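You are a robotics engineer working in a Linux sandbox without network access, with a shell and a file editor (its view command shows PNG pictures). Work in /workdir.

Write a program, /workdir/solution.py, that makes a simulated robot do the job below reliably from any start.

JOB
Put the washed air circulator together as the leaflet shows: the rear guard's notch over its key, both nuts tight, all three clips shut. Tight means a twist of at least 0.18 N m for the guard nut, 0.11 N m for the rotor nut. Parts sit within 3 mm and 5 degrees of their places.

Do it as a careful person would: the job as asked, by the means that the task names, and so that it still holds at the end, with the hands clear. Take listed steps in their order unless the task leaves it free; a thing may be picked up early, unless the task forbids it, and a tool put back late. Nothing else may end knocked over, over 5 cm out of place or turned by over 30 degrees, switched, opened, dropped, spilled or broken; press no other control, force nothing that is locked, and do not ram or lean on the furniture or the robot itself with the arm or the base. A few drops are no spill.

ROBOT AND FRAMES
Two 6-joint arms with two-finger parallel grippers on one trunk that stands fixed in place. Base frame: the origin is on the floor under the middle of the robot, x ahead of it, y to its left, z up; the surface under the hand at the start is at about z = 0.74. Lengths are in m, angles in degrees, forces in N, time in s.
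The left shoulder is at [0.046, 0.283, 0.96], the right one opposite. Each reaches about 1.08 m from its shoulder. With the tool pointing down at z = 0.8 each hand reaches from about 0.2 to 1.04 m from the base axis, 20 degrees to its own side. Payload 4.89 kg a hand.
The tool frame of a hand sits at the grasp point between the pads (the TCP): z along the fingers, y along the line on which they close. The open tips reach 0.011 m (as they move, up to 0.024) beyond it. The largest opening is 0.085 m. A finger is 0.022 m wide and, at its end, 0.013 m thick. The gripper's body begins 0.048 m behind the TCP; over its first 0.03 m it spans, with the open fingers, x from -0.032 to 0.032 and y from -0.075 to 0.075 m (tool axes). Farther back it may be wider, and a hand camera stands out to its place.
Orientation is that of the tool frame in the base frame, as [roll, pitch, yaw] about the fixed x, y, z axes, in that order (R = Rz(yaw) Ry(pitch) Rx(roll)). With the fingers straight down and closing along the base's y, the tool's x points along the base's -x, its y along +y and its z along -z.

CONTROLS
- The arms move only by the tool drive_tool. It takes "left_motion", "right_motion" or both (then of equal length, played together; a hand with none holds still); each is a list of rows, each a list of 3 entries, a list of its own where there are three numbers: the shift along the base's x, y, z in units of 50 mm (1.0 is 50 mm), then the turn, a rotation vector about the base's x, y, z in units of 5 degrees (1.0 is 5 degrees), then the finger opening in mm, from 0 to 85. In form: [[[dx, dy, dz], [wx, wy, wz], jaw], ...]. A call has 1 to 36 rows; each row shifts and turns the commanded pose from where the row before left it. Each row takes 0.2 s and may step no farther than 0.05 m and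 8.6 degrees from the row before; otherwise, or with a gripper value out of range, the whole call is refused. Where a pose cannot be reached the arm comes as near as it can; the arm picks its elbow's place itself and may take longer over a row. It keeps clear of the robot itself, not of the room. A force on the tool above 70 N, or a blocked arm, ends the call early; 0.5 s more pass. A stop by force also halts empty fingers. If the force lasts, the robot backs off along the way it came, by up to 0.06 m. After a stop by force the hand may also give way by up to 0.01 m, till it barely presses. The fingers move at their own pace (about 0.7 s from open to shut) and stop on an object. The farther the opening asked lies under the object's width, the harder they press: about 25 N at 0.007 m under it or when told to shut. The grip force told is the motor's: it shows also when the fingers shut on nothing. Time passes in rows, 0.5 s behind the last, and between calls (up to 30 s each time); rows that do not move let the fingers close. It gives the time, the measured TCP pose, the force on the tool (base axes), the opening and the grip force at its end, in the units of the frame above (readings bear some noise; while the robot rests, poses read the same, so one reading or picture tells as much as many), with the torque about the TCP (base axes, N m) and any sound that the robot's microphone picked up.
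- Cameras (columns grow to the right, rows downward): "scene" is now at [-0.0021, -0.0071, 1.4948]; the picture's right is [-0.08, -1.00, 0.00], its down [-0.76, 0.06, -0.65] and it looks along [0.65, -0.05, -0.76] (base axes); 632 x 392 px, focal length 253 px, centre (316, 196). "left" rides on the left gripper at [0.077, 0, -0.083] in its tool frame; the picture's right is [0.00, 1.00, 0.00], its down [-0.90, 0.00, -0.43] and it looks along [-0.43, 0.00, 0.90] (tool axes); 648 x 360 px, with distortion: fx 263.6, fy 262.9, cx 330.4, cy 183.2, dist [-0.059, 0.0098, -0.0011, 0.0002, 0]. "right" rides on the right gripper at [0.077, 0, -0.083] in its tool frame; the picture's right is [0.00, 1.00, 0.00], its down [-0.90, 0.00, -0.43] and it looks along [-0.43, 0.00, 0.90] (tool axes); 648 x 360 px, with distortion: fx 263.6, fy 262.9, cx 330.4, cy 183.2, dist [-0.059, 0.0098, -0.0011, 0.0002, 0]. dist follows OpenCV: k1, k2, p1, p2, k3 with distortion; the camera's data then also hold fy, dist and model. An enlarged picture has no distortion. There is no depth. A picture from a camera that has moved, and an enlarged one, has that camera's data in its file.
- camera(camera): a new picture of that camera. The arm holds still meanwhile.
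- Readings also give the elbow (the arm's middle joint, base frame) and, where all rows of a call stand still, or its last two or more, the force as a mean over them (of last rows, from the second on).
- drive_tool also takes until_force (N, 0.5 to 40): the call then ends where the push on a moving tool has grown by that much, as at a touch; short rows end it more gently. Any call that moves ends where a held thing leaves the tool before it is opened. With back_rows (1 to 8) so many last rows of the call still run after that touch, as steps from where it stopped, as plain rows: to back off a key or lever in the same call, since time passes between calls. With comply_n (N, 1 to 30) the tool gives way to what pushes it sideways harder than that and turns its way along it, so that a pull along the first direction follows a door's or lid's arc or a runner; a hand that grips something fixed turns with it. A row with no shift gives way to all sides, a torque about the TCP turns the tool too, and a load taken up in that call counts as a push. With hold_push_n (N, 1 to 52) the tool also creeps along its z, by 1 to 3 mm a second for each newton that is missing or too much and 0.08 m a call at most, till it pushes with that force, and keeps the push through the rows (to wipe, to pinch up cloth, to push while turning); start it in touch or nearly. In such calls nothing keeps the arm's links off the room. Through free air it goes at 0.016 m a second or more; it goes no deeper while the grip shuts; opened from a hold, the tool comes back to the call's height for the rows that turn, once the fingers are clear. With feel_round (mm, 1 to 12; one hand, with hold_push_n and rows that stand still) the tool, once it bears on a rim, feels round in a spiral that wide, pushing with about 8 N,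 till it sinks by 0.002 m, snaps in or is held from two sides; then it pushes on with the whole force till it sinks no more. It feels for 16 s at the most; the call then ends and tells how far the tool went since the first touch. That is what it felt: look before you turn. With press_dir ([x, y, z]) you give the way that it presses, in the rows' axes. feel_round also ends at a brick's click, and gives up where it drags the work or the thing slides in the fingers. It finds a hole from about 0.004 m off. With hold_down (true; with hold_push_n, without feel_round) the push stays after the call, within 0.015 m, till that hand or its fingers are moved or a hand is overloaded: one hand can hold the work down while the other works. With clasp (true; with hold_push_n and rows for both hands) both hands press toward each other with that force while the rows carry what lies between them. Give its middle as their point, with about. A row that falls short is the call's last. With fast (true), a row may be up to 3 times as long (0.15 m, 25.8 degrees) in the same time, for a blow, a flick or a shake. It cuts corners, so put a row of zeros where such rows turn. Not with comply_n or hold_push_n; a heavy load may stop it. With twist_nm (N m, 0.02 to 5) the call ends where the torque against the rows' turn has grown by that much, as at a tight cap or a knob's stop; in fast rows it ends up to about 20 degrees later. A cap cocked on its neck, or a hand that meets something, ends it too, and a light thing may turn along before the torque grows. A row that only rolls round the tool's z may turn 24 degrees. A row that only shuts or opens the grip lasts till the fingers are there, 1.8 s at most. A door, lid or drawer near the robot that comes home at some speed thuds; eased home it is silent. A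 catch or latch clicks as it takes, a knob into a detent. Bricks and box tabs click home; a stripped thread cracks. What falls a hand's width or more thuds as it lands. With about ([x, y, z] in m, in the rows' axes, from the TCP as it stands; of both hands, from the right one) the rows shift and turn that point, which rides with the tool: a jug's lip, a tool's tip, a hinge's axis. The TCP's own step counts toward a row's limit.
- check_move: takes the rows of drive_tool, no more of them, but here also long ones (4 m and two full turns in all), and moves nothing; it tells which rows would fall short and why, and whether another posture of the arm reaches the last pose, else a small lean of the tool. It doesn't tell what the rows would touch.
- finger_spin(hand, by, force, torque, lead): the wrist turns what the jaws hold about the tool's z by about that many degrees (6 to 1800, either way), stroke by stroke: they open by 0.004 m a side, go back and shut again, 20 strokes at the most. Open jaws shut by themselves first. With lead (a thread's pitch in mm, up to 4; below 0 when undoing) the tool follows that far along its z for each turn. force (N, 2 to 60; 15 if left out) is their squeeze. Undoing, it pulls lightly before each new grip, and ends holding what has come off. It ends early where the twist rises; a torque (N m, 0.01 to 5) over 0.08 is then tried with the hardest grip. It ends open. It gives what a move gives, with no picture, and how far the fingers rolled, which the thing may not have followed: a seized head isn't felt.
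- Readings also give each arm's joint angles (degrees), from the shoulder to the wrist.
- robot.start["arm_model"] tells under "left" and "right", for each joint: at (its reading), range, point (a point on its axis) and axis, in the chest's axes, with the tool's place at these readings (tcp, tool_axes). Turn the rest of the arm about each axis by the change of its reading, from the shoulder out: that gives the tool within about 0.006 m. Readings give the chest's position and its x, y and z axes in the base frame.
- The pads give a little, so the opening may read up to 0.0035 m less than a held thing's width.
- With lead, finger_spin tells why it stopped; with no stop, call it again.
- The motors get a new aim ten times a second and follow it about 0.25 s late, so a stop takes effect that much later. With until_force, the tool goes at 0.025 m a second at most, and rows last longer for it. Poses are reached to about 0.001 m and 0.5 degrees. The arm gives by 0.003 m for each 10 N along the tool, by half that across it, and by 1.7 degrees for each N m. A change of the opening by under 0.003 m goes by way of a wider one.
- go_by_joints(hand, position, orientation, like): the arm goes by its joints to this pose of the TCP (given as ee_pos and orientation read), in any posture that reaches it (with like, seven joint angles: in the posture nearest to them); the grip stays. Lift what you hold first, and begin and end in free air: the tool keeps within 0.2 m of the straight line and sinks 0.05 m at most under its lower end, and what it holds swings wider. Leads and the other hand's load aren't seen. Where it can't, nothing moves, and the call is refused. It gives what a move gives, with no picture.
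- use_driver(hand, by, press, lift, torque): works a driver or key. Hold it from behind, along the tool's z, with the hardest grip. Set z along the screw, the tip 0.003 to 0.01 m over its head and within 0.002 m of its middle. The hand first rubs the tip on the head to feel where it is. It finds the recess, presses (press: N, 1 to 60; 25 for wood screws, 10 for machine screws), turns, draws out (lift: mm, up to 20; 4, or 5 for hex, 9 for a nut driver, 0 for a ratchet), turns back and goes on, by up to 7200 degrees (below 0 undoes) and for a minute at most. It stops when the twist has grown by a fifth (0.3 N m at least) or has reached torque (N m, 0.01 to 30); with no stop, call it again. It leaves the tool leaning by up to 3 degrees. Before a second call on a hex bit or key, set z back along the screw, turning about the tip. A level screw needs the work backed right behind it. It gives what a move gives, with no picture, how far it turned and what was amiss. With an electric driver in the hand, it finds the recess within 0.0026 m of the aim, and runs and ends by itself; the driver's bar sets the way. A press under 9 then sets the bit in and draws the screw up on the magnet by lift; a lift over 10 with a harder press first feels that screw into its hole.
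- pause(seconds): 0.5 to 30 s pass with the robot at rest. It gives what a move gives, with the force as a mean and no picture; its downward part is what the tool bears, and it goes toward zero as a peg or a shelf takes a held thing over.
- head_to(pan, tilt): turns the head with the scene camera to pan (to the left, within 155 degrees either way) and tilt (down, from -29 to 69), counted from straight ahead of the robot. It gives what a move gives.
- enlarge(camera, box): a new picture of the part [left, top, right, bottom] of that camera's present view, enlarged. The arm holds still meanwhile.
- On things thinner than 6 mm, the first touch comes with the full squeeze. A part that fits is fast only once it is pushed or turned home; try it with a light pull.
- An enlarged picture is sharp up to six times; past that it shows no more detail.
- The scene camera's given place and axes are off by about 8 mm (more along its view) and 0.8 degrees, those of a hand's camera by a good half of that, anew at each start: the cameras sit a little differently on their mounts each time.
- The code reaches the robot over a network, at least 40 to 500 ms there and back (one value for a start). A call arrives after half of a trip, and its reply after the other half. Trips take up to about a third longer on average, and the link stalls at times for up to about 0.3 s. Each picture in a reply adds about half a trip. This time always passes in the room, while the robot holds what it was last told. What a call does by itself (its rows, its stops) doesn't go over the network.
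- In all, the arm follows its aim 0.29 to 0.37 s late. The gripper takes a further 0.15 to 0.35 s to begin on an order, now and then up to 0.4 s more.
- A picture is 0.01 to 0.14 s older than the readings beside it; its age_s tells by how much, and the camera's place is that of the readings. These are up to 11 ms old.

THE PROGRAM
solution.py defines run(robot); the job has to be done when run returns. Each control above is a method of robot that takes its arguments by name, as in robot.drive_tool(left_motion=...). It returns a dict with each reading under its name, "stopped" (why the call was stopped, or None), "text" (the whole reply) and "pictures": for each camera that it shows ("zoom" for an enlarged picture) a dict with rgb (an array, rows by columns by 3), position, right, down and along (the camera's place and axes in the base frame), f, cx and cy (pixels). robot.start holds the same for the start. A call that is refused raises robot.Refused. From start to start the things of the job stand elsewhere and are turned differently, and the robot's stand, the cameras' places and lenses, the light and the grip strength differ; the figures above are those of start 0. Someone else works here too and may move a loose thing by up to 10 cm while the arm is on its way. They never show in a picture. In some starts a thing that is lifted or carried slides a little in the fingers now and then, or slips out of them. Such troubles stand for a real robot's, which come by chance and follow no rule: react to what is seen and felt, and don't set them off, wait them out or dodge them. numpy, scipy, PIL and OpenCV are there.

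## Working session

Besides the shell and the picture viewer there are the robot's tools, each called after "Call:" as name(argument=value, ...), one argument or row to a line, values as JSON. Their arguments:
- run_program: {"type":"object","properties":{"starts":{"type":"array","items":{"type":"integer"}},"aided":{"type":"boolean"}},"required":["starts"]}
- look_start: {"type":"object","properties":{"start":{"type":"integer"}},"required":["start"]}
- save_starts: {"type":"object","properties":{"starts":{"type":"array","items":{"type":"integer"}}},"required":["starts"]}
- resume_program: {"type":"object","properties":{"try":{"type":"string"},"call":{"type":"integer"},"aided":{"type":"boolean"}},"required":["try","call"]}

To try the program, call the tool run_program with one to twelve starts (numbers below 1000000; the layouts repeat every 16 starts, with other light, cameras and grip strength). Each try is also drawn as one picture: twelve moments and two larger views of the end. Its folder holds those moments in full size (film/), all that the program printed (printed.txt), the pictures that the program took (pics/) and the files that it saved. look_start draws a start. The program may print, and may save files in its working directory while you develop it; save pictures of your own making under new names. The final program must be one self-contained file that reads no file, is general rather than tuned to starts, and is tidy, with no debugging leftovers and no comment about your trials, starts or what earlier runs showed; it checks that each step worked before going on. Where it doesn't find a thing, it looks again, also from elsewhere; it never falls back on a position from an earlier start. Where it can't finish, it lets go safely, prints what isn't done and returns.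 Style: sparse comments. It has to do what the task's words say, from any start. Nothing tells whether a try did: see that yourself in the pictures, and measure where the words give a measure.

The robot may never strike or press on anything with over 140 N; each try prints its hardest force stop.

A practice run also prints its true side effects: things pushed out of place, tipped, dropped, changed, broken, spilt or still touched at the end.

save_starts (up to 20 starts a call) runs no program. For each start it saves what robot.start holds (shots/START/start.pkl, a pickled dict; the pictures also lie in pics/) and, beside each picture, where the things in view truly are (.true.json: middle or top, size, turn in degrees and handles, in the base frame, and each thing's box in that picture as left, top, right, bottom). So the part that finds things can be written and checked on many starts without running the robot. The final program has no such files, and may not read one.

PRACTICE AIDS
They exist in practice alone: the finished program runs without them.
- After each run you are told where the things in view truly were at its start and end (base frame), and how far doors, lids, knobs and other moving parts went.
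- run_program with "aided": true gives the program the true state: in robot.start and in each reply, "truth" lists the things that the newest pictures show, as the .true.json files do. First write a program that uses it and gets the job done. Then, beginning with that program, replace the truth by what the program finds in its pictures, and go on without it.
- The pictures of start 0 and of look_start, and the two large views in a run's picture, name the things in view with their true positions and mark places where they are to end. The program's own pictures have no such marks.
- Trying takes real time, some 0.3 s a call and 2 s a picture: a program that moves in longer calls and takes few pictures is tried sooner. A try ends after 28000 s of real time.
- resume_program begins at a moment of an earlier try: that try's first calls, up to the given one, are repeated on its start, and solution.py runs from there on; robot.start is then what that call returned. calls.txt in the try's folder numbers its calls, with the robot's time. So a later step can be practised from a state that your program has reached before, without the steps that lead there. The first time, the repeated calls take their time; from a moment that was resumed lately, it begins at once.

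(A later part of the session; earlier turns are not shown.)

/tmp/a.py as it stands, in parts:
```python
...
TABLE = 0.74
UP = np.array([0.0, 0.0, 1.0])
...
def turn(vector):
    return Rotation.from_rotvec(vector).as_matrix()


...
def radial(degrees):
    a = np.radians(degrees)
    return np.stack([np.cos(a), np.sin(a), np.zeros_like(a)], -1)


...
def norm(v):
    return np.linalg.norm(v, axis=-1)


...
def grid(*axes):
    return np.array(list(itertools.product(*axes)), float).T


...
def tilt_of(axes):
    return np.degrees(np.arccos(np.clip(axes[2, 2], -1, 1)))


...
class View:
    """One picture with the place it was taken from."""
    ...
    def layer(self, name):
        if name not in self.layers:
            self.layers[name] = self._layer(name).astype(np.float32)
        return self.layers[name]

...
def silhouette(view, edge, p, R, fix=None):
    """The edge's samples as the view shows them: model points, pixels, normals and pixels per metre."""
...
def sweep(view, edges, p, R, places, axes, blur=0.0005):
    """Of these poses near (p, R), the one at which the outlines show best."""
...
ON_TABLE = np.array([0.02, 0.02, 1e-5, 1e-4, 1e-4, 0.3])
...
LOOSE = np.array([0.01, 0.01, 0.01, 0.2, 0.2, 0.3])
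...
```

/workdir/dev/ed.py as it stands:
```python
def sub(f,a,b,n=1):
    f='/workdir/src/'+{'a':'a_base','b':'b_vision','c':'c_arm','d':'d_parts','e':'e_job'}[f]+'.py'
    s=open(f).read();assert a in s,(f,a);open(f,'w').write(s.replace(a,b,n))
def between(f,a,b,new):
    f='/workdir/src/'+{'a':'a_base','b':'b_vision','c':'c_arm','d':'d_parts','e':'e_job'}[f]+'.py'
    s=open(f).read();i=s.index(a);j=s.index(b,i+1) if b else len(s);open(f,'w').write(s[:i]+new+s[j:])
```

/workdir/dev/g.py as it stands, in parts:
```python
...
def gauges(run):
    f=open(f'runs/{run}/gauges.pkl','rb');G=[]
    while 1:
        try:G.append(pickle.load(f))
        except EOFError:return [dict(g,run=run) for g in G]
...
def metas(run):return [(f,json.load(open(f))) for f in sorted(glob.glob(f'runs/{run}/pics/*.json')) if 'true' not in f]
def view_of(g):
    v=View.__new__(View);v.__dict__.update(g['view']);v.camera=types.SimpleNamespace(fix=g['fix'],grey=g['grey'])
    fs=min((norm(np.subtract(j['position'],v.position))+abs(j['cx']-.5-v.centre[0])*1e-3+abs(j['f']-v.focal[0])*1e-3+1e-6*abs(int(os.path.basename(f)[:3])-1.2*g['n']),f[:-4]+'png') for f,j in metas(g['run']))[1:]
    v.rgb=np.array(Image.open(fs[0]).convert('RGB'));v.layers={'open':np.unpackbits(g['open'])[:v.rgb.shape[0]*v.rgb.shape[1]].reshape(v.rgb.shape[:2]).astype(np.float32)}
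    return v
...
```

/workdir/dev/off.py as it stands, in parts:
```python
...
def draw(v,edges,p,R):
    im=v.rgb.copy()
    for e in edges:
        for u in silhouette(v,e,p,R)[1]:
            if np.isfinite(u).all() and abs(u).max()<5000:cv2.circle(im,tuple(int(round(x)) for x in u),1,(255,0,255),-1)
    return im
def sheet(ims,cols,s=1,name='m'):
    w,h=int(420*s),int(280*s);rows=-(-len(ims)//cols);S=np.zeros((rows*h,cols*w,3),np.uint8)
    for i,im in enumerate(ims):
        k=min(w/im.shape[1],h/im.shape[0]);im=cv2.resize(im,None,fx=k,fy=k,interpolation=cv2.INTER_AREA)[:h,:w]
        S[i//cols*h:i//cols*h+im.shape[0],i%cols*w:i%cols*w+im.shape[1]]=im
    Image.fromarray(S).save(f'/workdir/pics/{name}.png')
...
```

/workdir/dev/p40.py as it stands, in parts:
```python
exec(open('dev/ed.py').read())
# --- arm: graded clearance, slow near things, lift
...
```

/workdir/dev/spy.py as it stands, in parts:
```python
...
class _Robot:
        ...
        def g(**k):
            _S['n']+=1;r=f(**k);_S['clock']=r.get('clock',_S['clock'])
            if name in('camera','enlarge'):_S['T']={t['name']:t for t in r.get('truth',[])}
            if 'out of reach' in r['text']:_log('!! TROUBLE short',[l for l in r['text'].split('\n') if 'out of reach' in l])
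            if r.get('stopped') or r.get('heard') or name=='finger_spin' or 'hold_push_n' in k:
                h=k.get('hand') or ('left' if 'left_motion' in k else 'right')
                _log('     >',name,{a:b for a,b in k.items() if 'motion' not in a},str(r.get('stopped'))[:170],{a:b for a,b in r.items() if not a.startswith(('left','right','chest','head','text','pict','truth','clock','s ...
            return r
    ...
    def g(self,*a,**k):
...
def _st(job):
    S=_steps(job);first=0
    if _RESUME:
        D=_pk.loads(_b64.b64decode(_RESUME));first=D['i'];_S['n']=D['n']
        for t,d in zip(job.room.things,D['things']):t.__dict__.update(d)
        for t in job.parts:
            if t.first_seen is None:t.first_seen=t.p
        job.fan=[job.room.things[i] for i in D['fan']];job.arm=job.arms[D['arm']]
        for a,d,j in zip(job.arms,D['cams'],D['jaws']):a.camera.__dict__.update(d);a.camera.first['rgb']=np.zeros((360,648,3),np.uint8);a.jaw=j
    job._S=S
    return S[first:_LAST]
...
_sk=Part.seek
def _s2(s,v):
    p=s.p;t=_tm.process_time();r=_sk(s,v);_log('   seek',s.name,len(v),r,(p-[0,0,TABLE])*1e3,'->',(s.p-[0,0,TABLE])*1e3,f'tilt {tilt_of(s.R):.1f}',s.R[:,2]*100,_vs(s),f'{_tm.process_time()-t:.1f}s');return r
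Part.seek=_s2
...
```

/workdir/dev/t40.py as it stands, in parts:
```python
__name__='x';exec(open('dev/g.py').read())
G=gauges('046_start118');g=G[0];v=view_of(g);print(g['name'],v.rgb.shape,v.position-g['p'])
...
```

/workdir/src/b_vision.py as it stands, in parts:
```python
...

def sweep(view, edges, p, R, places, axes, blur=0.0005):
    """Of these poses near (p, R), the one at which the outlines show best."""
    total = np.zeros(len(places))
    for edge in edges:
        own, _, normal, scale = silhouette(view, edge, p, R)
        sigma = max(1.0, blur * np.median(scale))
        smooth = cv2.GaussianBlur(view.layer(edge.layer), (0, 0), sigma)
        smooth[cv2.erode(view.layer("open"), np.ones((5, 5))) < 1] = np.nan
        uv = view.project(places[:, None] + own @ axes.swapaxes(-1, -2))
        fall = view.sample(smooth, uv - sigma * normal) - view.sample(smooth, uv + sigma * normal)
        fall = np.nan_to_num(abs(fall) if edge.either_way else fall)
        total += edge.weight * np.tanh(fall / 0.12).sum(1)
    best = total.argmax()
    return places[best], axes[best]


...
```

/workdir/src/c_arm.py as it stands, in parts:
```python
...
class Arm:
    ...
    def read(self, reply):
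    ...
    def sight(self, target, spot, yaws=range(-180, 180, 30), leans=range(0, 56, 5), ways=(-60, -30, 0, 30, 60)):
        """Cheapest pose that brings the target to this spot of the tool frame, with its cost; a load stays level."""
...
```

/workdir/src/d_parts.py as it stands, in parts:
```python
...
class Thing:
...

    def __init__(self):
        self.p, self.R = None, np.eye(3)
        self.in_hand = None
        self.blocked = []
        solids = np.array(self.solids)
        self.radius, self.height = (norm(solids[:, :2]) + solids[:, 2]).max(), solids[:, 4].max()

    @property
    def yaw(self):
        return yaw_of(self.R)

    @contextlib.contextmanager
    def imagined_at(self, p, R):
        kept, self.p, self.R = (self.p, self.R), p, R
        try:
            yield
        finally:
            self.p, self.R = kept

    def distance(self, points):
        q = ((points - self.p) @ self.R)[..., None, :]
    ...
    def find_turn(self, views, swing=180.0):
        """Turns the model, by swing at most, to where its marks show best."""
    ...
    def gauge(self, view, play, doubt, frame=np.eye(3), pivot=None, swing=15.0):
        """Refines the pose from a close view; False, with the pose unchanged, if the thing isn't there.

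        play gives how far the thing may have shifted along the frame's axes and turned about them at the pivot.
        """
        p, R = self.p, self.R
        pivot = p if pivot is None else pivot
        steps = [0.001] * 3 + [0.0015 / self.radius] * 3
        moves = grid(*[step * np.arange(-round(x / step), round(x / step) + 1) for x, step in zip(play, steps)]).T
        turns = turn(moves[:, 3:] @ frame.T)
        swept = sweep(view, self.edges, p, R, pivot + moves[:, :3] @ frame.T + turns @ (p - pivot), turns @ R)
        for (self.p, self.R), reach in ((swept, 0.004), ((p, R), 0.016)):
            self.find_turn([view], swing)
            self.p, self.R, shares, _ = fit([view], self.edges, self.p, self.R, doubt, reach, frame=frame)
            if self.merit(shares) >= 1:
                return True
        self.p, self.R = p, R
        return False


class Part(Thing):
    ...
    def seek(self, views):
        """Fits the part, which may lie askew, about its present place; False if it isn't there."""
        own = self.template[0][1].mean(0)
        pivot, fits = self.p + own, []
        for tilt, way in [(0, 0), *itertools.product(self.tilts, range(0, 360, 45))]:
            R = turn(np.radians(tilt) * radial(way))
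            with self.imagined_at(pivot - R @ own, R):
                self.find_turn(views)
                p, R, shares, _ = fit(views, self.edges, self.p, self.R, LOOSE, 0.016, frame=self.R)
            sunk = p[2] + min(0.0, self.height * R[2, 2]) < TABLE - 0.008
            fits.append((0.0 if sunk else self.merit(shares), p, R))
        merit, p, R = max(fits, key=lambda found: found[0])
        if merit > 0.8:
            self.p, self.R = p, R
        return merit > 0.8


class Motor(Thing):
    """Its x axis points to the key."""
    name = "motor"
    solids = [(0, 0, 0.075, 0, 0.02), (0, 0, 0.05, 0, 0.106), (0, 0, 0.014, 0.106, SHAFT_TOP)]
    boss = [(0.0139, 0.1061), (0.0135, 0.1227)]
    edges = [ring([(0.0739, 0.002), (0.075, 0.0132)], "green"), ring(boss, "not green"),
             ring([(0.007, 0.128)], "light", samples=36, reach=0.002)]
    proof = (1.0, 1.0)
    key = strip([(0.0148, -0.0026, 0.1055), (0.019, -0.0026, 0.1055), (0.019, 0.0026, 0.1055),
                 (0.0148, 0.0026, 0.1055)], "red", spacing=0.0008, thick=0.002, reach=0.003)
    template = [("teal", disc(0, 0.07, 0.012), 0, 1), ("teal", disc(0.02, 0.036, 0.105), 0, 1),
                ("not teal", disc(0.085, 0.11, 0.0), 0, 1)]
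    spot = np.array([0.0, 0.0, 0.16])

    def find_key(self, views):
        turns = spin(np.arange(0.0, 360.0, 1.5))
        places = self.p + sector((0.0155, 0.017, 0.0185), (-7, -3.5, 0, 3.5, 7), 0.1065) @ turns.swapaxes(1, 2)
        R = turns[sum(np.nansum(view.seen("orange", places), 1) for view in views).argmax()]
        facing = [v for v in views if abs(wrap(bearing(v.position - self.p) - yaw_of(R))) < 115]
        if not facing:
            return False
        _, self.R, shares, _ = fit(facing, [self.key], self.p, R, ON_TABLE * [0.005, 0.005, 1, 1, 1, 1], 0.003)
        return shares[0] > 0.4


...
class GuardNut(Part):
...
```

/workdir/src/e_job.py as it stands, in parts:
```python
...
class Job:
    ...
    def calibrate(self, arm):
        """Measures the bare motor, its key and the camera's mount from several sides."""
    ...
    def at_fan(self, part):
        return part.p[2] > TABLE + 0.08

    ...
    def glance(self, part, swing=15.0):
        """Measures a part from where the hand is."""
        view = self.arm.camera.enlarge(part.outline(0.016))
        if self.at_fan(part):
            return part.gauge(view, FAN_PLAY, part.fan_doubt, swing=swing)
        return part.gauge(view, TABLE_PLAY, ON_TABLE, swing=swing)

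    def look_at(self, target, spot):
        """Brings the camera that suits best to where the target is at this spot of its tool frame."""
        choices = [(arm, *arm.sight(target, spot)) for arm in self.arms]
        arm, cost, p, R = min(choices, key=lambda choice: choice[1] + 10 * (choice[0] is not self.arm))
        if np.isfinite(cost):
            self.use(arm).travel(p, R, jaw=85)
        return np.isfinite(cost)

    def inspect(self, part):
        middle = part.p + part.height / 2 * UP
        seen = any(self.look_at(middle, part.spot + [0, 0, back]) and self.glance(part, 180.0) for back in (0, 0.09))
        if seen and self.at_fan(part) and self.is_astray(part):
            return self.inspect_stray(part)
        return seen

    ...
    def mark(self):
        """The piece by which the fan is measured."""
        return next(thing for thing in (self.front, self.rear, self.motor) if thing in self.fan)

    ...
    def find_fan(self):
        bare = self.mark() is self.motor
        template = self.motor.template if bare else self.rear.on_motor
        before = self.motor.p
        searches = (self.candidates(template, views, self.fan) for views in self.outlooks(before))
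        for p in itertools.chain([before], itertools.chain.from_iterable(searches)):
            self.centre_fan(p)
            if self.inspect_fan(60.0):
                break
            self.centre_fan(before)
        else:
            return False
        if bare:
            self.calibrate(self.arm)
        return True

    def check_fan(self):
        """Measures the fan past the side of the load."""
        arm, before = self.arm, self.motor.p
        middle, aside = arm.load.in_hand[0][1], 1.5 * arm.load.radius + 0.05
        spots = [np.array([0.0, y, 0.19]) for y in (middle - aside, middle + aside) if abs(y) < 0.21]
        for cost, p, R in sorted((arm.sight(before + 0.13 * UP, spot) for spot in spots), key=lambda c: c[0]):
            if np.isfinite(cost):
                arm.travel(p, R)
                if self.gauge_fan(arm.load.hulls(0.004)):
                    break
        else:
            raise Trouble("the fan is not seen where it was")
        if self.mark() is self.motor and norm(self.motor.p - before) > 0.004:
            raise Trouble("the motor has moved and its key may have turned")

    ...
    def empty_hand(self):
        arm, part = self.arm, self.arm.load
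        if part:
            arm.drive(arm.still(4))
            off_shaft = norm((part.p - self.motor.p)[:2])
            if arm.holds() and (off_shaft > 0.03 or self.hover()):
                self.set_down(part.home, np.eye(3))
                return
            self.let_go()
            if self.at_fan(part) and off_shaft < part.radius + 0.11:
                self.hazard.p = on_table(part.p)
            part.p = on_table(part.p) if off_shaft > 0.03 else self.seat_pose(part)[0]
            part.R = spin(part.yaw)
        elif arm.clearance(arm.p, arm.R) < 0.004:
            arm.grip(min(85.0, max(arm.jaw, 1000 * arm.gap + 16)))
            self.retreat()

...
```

```bash
cd /workdir && python3 - <<'E'
exec(open('dev/ed.py').read())
sub('e','''        seen = any(self.look_at(middle, part.spot + [0, 0, back]) and self.glance(part, 180.0) for back in (0, 0.09))
''','''        spots = (part.spot + [0, 0, back] for back in (0, 0.09, 0.18, 0.27))
        seen = any(itertools.islice((self.glance(part, 180.0) for spot in spots if self.look_at(middle, spot)), 2))
''')
sub('e','''        if bare:
            self.calibrate(self.arm)
        return True
''','''        if bare:
            with contextlib.suppress(Trouble):
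                self.calibrate(self.arm)
        return not bare or self.motor.knows_key()
''')
sub('e','''        arm, before = self.arm, self.motor.p
        middle, aside''','''        arm, target = self.arm, self.motor.p + 0.13 * UP
        middle, aside''')
sub('e','arm.sight(before + 0.13 * UP, spot)','arm.sight(target, spot)')
sub('e','if self.mark() is self.motor and norm(self.motor.p - before) > 0.004:','if self.mark() is self.motor and not self.motor.knows_key():')
sub('e','if self.at_fan(part) and off_shaft < part.radius + 0.11:','if self.at_fan(part) and part.radius > 0.05 and off_shaft < part.radius + 0.11:')
sub('d','''        _, self.R, shares, _ = fit(facing, [self.key], self.p, R, ON_TABLE * [0.005, 0.005, 1, 1, 1, 1], 0.003)
        return shares[0] > 0.4
''','''        _, R, shares, _ = fit(facing, [self.key], self.p, R, ON_TABLE * [0.005, 0.005, 1, 1, 1, 1], 0.003)
        if shares[0] > 0.4:
            self.R, self.keyed_at = R, self.p
        return shares[0] > 0.4

    def knows_key(self):
        """Whether the motor still stands where its key was measured."""
        return norm(self.p - self.keyed_at) < 0.004
''')
sub('d','''    spot = np.array([0.0, 0.0, 0.16])

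    def find_key''','''    spot = np.array([0.0, 0.0, 0.16])
    keyed_at = None

    def find_key''')
s=open('/workdir/dev/spy.py').read()
s=s.replace("        for t in job.parts:\n            if t.first_seen","        if job.motor.keyed_at is None:job.motor.keyed_at=job.motor.p\n        for t in job.parts:\n            if t.first_seen")
s=s.replace("    p=s.p;t=_tm.process_time();r=_sk(s,v);","""    _pk.dump(dict(n=_S['n'],name=s.name,p=s.p,T=_S['T'],views=[dict(fix=w.camera.fix,grey=w.camera.grey,jpg=cv2.imencode('.png',w.rgb)[1],open=np.packbits(w.layer('open')>.5),view={k:x for k,x in w.__dict__.items() if k not in('camera','layers','rgb')}) for w in v]),open('seeks.pkl','ab')) if _S.setdefault('sk',[]).append(1) or len(_S['sk'])<9 else 0
    p=s.p;t=_tm.process_time();r=_sk(s,v);""")
open('/workdir/dev/spy.py','w').write(s)
E
cat > dev/t42.py <<'E'
__name__='x';exec(open('dev/g.py').read())
run='056_start139';G=gauges(run);g=[x for x in G if x['n']==144][0];v0=view_of(g)
M=[(f,j) for f,j in metas(run) if 'zoom' in f];k=[i for i,(f,j) in enumerate(M) if norm(np.subtract(j['position'],v0.position))<1e-5 and abs(j['f']-v0.focal[0])<1e-3][0]
V=[]
for f,j in M[k+1:k+6]:
    cam=types.SimpleNamespace(fix=g['fix'],grey=g['grey'],arm=types.SimpleNamespace(gap=.085),mount_R=v0.tool_R.T@v0.axes,mount_p=v0.tool_R.T@(v0.position-v0.tool_p))
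    V.append(View(cam,dict(j,rgb=np.array(Image.open(f[:-4]+'png').convert('RGB')))))
t=GuardNut();t.p=np.array([.8768,.1086,.752])
_f=fit
def fit(*a,**k):
    r=_f(*a,**k);print((r[0]-[0,0,.74])*1e3,round(tilt_of(r[1])),r[2]*100);return r
t.tilts=(25,);print(t.seek(V))
sheet([draw(v,t.edges,np.array([.8805,.107,.74]),np.eye(3)) for v in V],3)
E
python3 dev/t42.py
```

```text
[873.8 115.1   5.3] 7 [36.9 30.  25. ]
[870.5 114.9  12.1] 28 [32.5 29.2 26.1]
[871.5 115.5  11.1] 30 [27.2 23.1 24.7]
[872.1 114.6   5.7] 15 [32.2 25.6 26.4]
[873.9 114.5   6.7] 3 [35.  36.7 29.2]
[874.3 114.5   6.9] 2 [41.1 38.6 32.5]
[873.6 115.    5. ] 7 [35.3 28.6 25. ]
[873.1 114.8   4. ] 8 [35.3 32.8 22.8]
[875.8 116.2   4.5] 21 [27.5 31.1 21.9]
False
```

View /workdir/pics/m.png

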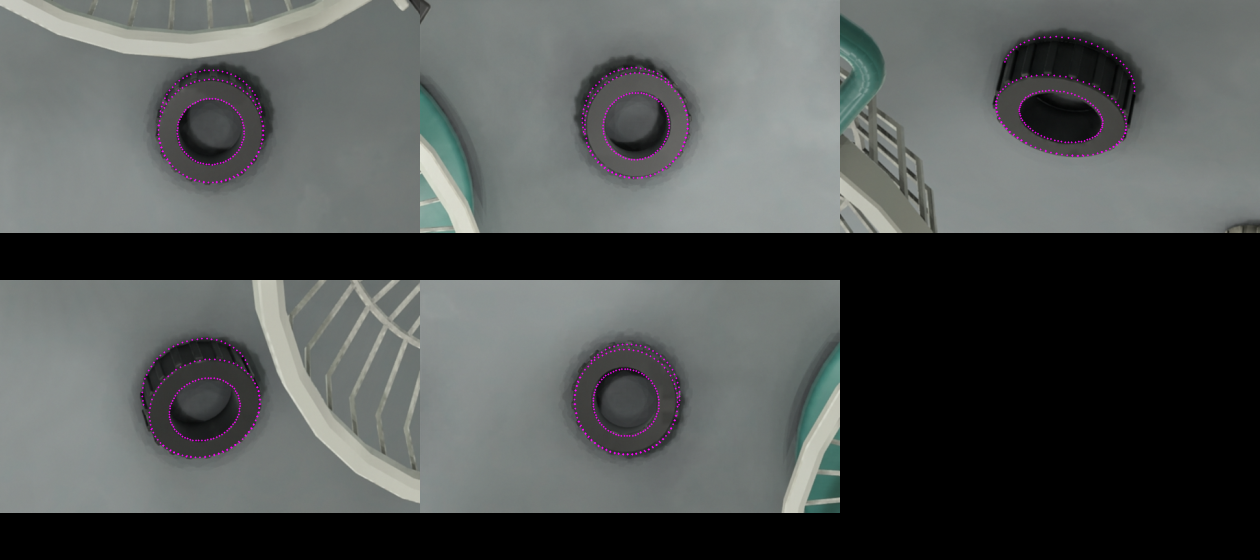

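```bash
cd /workdir && python3 - <<'E'
exec(open('dev/ed.py').read())
sub('b','def sweep(view, edges, p, R, places, axes, blur=0.0005):','def sweep(views, edges, p, R, places, axes, blur=0.0005):')
sub('b','''    for edge in edges:
        own, _, normal, scale = silhouette(view, edge, p, R)''','''    for view, edge in itertools.product(views, edges):
        own, _, normal, scale = silhouette(view, edge, p, R)''')
sub('d','swept = sweep(view, self.edges','swept = sweep([view], self.edges')
between('d','''        own = self.template[0][1].mean(0)''','''class Motor''','''        own = self.template[0][1].mean(0)
        shifts = grid(*[np.arange(-0.015, 0.016, 0.003)] * 3).T

        def fitted(p, R, reach):
            with self.imagined_at(p, R):
                self.find_turn(views)
                p, R, shares, _ = fit(views, self.edges, p, self.R, LOOSE, reach, frame=self.R)
            sunk = p[2] + min(0.0, self.height * R[2, 2]) < TABLE - 0.008
            return 0.0 if sunk else self.merit(shares), p, R

        fits = []
        for tilt, way in [(0, 0), *itertools.product(self.tilts, range(0, 360, 45))]:
            R = turn(np.radians(tilt) * radial(way))
            p = self.p + own - R @ own
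            if self.is_small:
                p = sweep(views, self.edges, p, R, p + shifts, np.tile(R, (len(shifts), 1, 1)), 0.0012)[0]
            fits.append(fitted(p, R, 0.004 if self.is_small else 0.016))
        merit, p, R = fitted(*max(fits, key=lambda found: found[0])[1:], 0.004)
        if merit > 0.8:
            self.p, self.R = p, R
        return merit > 0.8


''')
sub('d','''    @property
    def jaw(self):''','''    @property
    def is_small(self):
        return self.radius < 0.03

    @property
    def jaw(self):''')
sub('e','part.radius > 0.05 and off_shaft','not part.is_small and off_shaft')
E
sed -i 's/t.tilts=(25,);print(t.seek(V))/t0=time.time();print(t.seek(V),time.time()-t0)/' dev/t42.py; python3 dev/t42.py | sed -n '1,6p;25,30p'
```

```text
[881.  106.5   0.1] 0 [82.5 83.9 66.9]
[872.4 115.7  -3.6] 27 [33.3 31.7 27.8]
[874.7 113.8  -3.5] 31 [38.9 51.9 29.2]
[872.5 115.1  -2.5] 28 [29.4 30.8 28.6]
[871.9 109.8   1.1] 20 [36.9 31.4 24.7]
[879.2 107.6   2. ] 28 [44.4 26.1 33.6]
[875.8 117.9   7.6] 91 [23.1 33.1 19.2]
[881.  106.5   0.1] 0 [82.5 83.9 66.9]
True 34.90188026428223
```

```bash
cd /workdir && python3 build.py spy rand=rear_guard,guard_nut 7
```

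```text
(no output)
```

Call:
run_program(
  starts=[129,130,135,137],
  aided=true,
)

```text
start 129: the program ran to its end; ended at 1317 s after 453 calls; force stops 0; side effects: deskfan rear on the floor; picture: runs/057_start129/film.png
truly, at the start (base frame, m): circulator motor middle [0.746, 0.141, 0.824], turned 127.0 degrees; rear wire guard middle [0.898, 0.36, 0.761], turned -93.0 degrees; rotor middle [0.929, -0.164, 0.754], turned -90.0 degrees; front wire guard middle [0.73, -0.098, 0.769], turned -17.0 degrees; guard nut middle [0.914, 0.08, 0.748], turned 2.0 degrees; rotor nut middle [0.926, -0.061, 0.751], turned -78.0 degrees; lower guard clip middle [0.781, 0.366, 0.777], turned to -0.0 degrees (shut 90.0, open 0.0)
truly, at the end (base frame, m): circulator motor middle [0.746, 0.141, 0.824], turned 127.0 degrees; rear wire guard middle [0.46, 0.113, 0.024], turned 102.0 degrees; rotor middle [0.929, -0.164, 0.754], turned -90.0 degrees; front wire guard middle [0.73, -0.098, 0.769], turned -17.0 degrees; guard nut middle [0.914, 0.08, 0.748], turned 2.0 degrees; rotor nut middle [0.926, -0.061, 0.751], turned -78.0 degrees
truly, parts that move: lower guard clip turns from 90 (shut) to 0 (open) degrees: -0 at the start, -0 to -0 on the way, -0 at the end; right guard clip turns from 90 (shut) to 0 (open) degrees: -0 at the start, -0 to -0 on the way, 0 at the end; left guard clip turns from 90 (shut) to 0 (open) degrees: -0 at the start, -0 to -0 on the way, 0 at the end
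Looking again, because dropped on purpose.
Looking again, because the rear guard was not found.
Looking again, because the rear guard was not found.
Looking again, because the rear guard was not found.
Looking again, because the rear guard was not found.
Looking again, because the rear guard was not found.
Looking again, because the rear guard was not found.
Looking again, because the rear guard was not found.
Stopped, because the rear guard was not found. Not done: rear guard on, guard nut on.

start 130: the program ran to its end; ended at 824 s after 321 calls; force stops 0; side effects: none; picture: runs/057_start130/film.png
truly, at the start (base frame, m): circulator motor middle [0.781, 0.055, 0.824], turned -20.0 degrees; rear wire guard middle [0.767, 0.403, 0.761], turned -7.0 degrees; rotor middle [0.974, -0.214, 0.754], turned -163.0 degrees; front wire guard middle [0.757, -0.236, 0.769], turned 92.0 degrees; guard nut middle [0.957, 0.166, 0.748], turned 4.0 degrees; rotor nut middle [0.905, -0.085, 0.751], turned 135.0 degrees; lower guard clip middle [0.753, 0.287, 0.777], turned to -0.0 degrees (shut 90.0, open 0.0); left guard clip middle [0.679, 0.458, 0.777], turned to -0.0 degrees (shut 90.0, open 0.0); right guard clip middle [0.864, 0.437, 0.777], turned to -0.0 degrees (shut 90.0, open 0.0)
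truly, at the end (base frame, m): circulator motor middle [0.78, 0.055, 0.824], turned -19.0 degrees; rear wire guard middle [0.783, 0.064, 0.866], turned -21.0 degrees; rotor middle [0.974, -0.214, 0.754], turned -163.0 degrees; front wire guard middle [0.757, -0.236, 0.769], turned 92.0 degrees; guard nut middle [0.78, 0.056, 0.856], turned -78.0 degrees; rotor nut middle [0.92, -0.083, 0.751], turned 130.0 degrees
truly, parts that move: lower guard clip turns from 90 (shut) to 0 (open) degrees: -0 at the start, -0 to 53 on the way, 52.8 at the end; left guard clip turns from 90 (shut) to 0 (open) degrees: -0 at the start, -0 to 43.1 on the way, 42.9 at the end; right guard clip turns from 90 (shut) to 0 (open) degrees: -0 at the start, -0 to 0.1 on the way, -0 at the end
Looking again, because dropped on purpose.
Looking again, because dropped on purpose.
The air circulator is assembled.

start 135: the program ran to its end; ended at 765 s after 306 calls; force stops 0; side effects: none; picture: runs/057_start135/film.png
truly, at the start (base frame, m): circulator motor middle [0.763, 0.126, 0.824], turned 26.0 degrees; rear wire guard middle [0.811, 0.419, 0.761], turned -135.0 degrees; rotor middle [0.945, -0.172, 0.754], turned 10.0 degrees; front wire guard middle [0.724, -0.188, 0.769], turned -29.0 degrees; guard nut middle [0.927, 0.154, 0.748], turned -119.0 degrees; rotor nut middle [0.979, 0.08, 0.751], turned -121.0 degrees; right guard clip middle [0.777, 0.321, 0.777], turned to -0.0 degrees (shut 90.0, open 0.0); lower guard clip middle [0.728, 0.501, 0.777], turned to -0.0 degrees (shut 90.0, open 0.0); left guard clip middle [0.908, 0.453, 0.777], turned to -0.0 degrees (shut 90.0, open 0.0)
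truly, at the end (base frame, m): circulator motor middle [0.763, 0.126, 0.824], turned 26.0 degrees; rear wire guard middle [0.759, 0.134, 0.866], turned 26.0 degrees; rotor middle [0.945, -0.172, 0.754], turned 10.0 degrees; front wire guard middle [0.722, -0.198, 0.769], turned -32.0 degrees; guard nut middle [0.763, 0.126, 0.856], turned -155.0 degrees; rotor nut middle [0.979, 0.08, 0.751], turned -121.0 degrees
truly, parts that move: right guard clip turns from 90 (shut) to 0 (open) degrees: -0 at the start, -0 to 0.1 on the way, -0 at the end; lower guard clip turns from 90 (shut) to 0 (open) degrees: -0 at the start, -0 to 0.1 on the way, -0 at the end; left guard clip turns from 90 (shut) to 0 (open) degrees: -0 at the start, -0 to -0 on the way, -0 at the end
Looking again, because dropped on purpose.
Looking again, because no table was felt under the rear guard.
Looking again, because dropped on purpose.
Looking again, because no table was felt under the guard nut.
The air circulator is assembled.

start 137: the program ran to its end; ended at 553 s after 232 calls; force stops 0; side effects: none; picture: runs/057_start137/film.png
truly, at the start (base frame, m): circulator motor middle [0.761, 0.176, 0.824], turned 119.0 degrees; rear wire guard middle [0.764, 0.517, 0.761], turned -106.0 degrees; rotor middle [0.957, -0.137, 0.754], turned -164.0 degrees; front wire guard middle [0.739, -0.077, 0.769], turned -101.0 degrees; guard nut middle [0.929, 0.198, 0.748], turned -57.0 degrees; rotor nut middle [0.868, 0.337, 0.751], turned 116.0 degrees; right guard clip middle [0.78, 0.415, 0.777], turned to -0.0 degrees (shut 90.0, open 0.0); lower guard clip middle [0.652, 0.55, 0.777], turned to -0.0 degrees (shut 90.0, open 0.0); left guard clip middle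 [0.833, 0.594, 0.777], turned to -0.0 degrees (shut 90.0, open 0.0)
truly, at the end (base frame, m): circulator motor middle [0.761, 0.176, 0.824], turned 120.0 degrees; rear wire guard middle [0.752, 0.171, 0.866], turned 117.0 degrees; rotor middle [0.957, -0.137, 0.754], turned -164.0 degrees; front wire guard middle [0.739, -0.077, 0.769], turned -101.0 degrees; guard nut middle [0.761, 0.176, 0.856], turned -95.0 degrees; rotor nut middle [0.868, 0.337, 0.751], turned 116.0 degrees; right guard clip middle [0.671, 0.234, 0.882], turned to -0.0 degrees (shut 90.0, open 0.0)
truly, parts that move: right guard clip turns from 90 (shut) to 0 (open) degrees: -0 at the start, -0 to -0 on the way, -0 at the end; lower guard clip turns from 90 (shut) to 0 (open) degrees: -0 at the start, -0 to 20.8 on the way, 20.4 at the end; left guard clip turns from 90 (shut) to 0 (open) degrees: -0 at the start, -0 to 47 on the way, 46.8 at the end
Looking again, because the left arm was stopped: stopped in row 17 (left hand): the held thing left the tool; the commanded pose is now the measured one.
Looking again, because dropped on purpose.
Looking again, because the left arm was stopped: stopped in row 2 (left hand): the held thing left the tool; the commanded pose is now the measured one.
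The air circulator is assembled.
```

```bash
cd /workdir; ls; wc -l src/*.py; ls runs | tail -20; cat build.py; cat sum.sh lg.sh dr.sh
```

```text
build.py
data
dev
dr.sh
fl.sh
lg.sh
mont.py
pics
runs
shots
solution.py
src
src_v1
src_v2
src_v3
src_v4
start0
sum.sh
   88 src/a_base.py
  329 src/b_vision.py
  284 src/c_arm.py
  426 src/d_parts.py
  703 src/e_job.py
 1830 total
047_start118
048_start118
049_start118
050_start118
051_start118
052_start118
053_start119
054_start118
055_start118
056_start129
056_start130
056_start131
056_start135
056_start137
056_start139
057_start129
057_start130
057_start135
057_start137
tmp
import sys,glob,base64,re,pickle
src='\n\n'.join(open(f).read().rstrip('\n')+'\n' for f in sorted(glob.glob('src/[a-z]_*.py')))
if len(sys.argv)>1:
    res=None;rand=None;push=[];drops=[];last=None
    for a in sys.argv[2:]:
        if a.endswith('.pkl'):res=base64.b64encode(open(a,'rb').read()).decode();print('resume call',pickle.load(open(a,'rb'))['n'])
        elif a.startswith('rand='):rand=(a[5:].replace('_',' ').split(','),99)
        elif ':' in a:push.append((a.split(':')[0],eval(a.split(':')[1])))
        elif '@' in a:drops.append(tuple(map(float,a.split('@'))))
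        else:last=int(a)
    names=[n for n in re.findall(r'    def (\w+)\(self',src[src.index('class Job'):]) if n not in('__init__','use','at_fan','watcher','grip_poses','grip_cost','seat_pose','steps','clip_path','glance','circle','outlooks','shift_fan','retreat','easiest_turn','gauge_fan','check_hold','persist','mark','centre_fan','look_at','effort','inspect_fan','make_room','approach','pick','place','check_fan','let_go','mount','ease_on','tighten','shut_clips','inspect','hover','view_clips','clip_swing','is_astray','can_take') and not n.startswith('_')]
    src+=f'\n_RESUME={res!r};_LAST={last};_DROPS={drops};_RAND={rand};_PUSH={push};_WRAP={names!r}\n'+open('dev/spy.py').read()
open('solution.py','w').write(src)
compile(src,'solution.py','exec')
#!/bin/bash
# sum.sh runprefix : notable events
for d in runs/$1_*; do echo "## $d"; grep -E "TROUBLE|Traceback|Error|lower False|swing [0-9]|  lift|FAIL|heard|left the tool|route [0-9]+ [0-9]{2}" $d/log.txt | grep -vE "swing_clip|swing [0-9]+ 1 views|  lift|click|rotor nut HELD FAIL" | awk '!/click/||!/drive_tool \{\} None/' | ./fl.sh ${2:-140} | head -${3:-14}; done
#!/bin/bash
# lg.sh run from to
awk -v a=$2 -v b=$3 '$1>=a&&$1<=b' runs/$1/log.txt | grep -vE '^ *[0-9]+ +[0-9.]+ (plan_grip|lower|sits|candidates|spin_nut|find)( |$)' | sed 's/stopped in row/row/; s/(\(left\|right\) hand): the force on the tool changed by as much as was asked; the commanded pose now[a-z ]*/FORCE/; s/ [0-9.]*s$//; s/  */ /g; s/truetilt/tt/' | cut -c1-${4:-230}
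#!/bin/bash
grep -E "####|TROUBLE|seek|Traceback|Error|heard|bring_near|gauge $2|-> \[|swing_clip|END|lower F" runs/$1/log.txt | grep -vE "HELD ok|click" | sed 's/moved \[[^]]*\] //' | ./fl.sh ${4:-150} | head -${3:-70}
```

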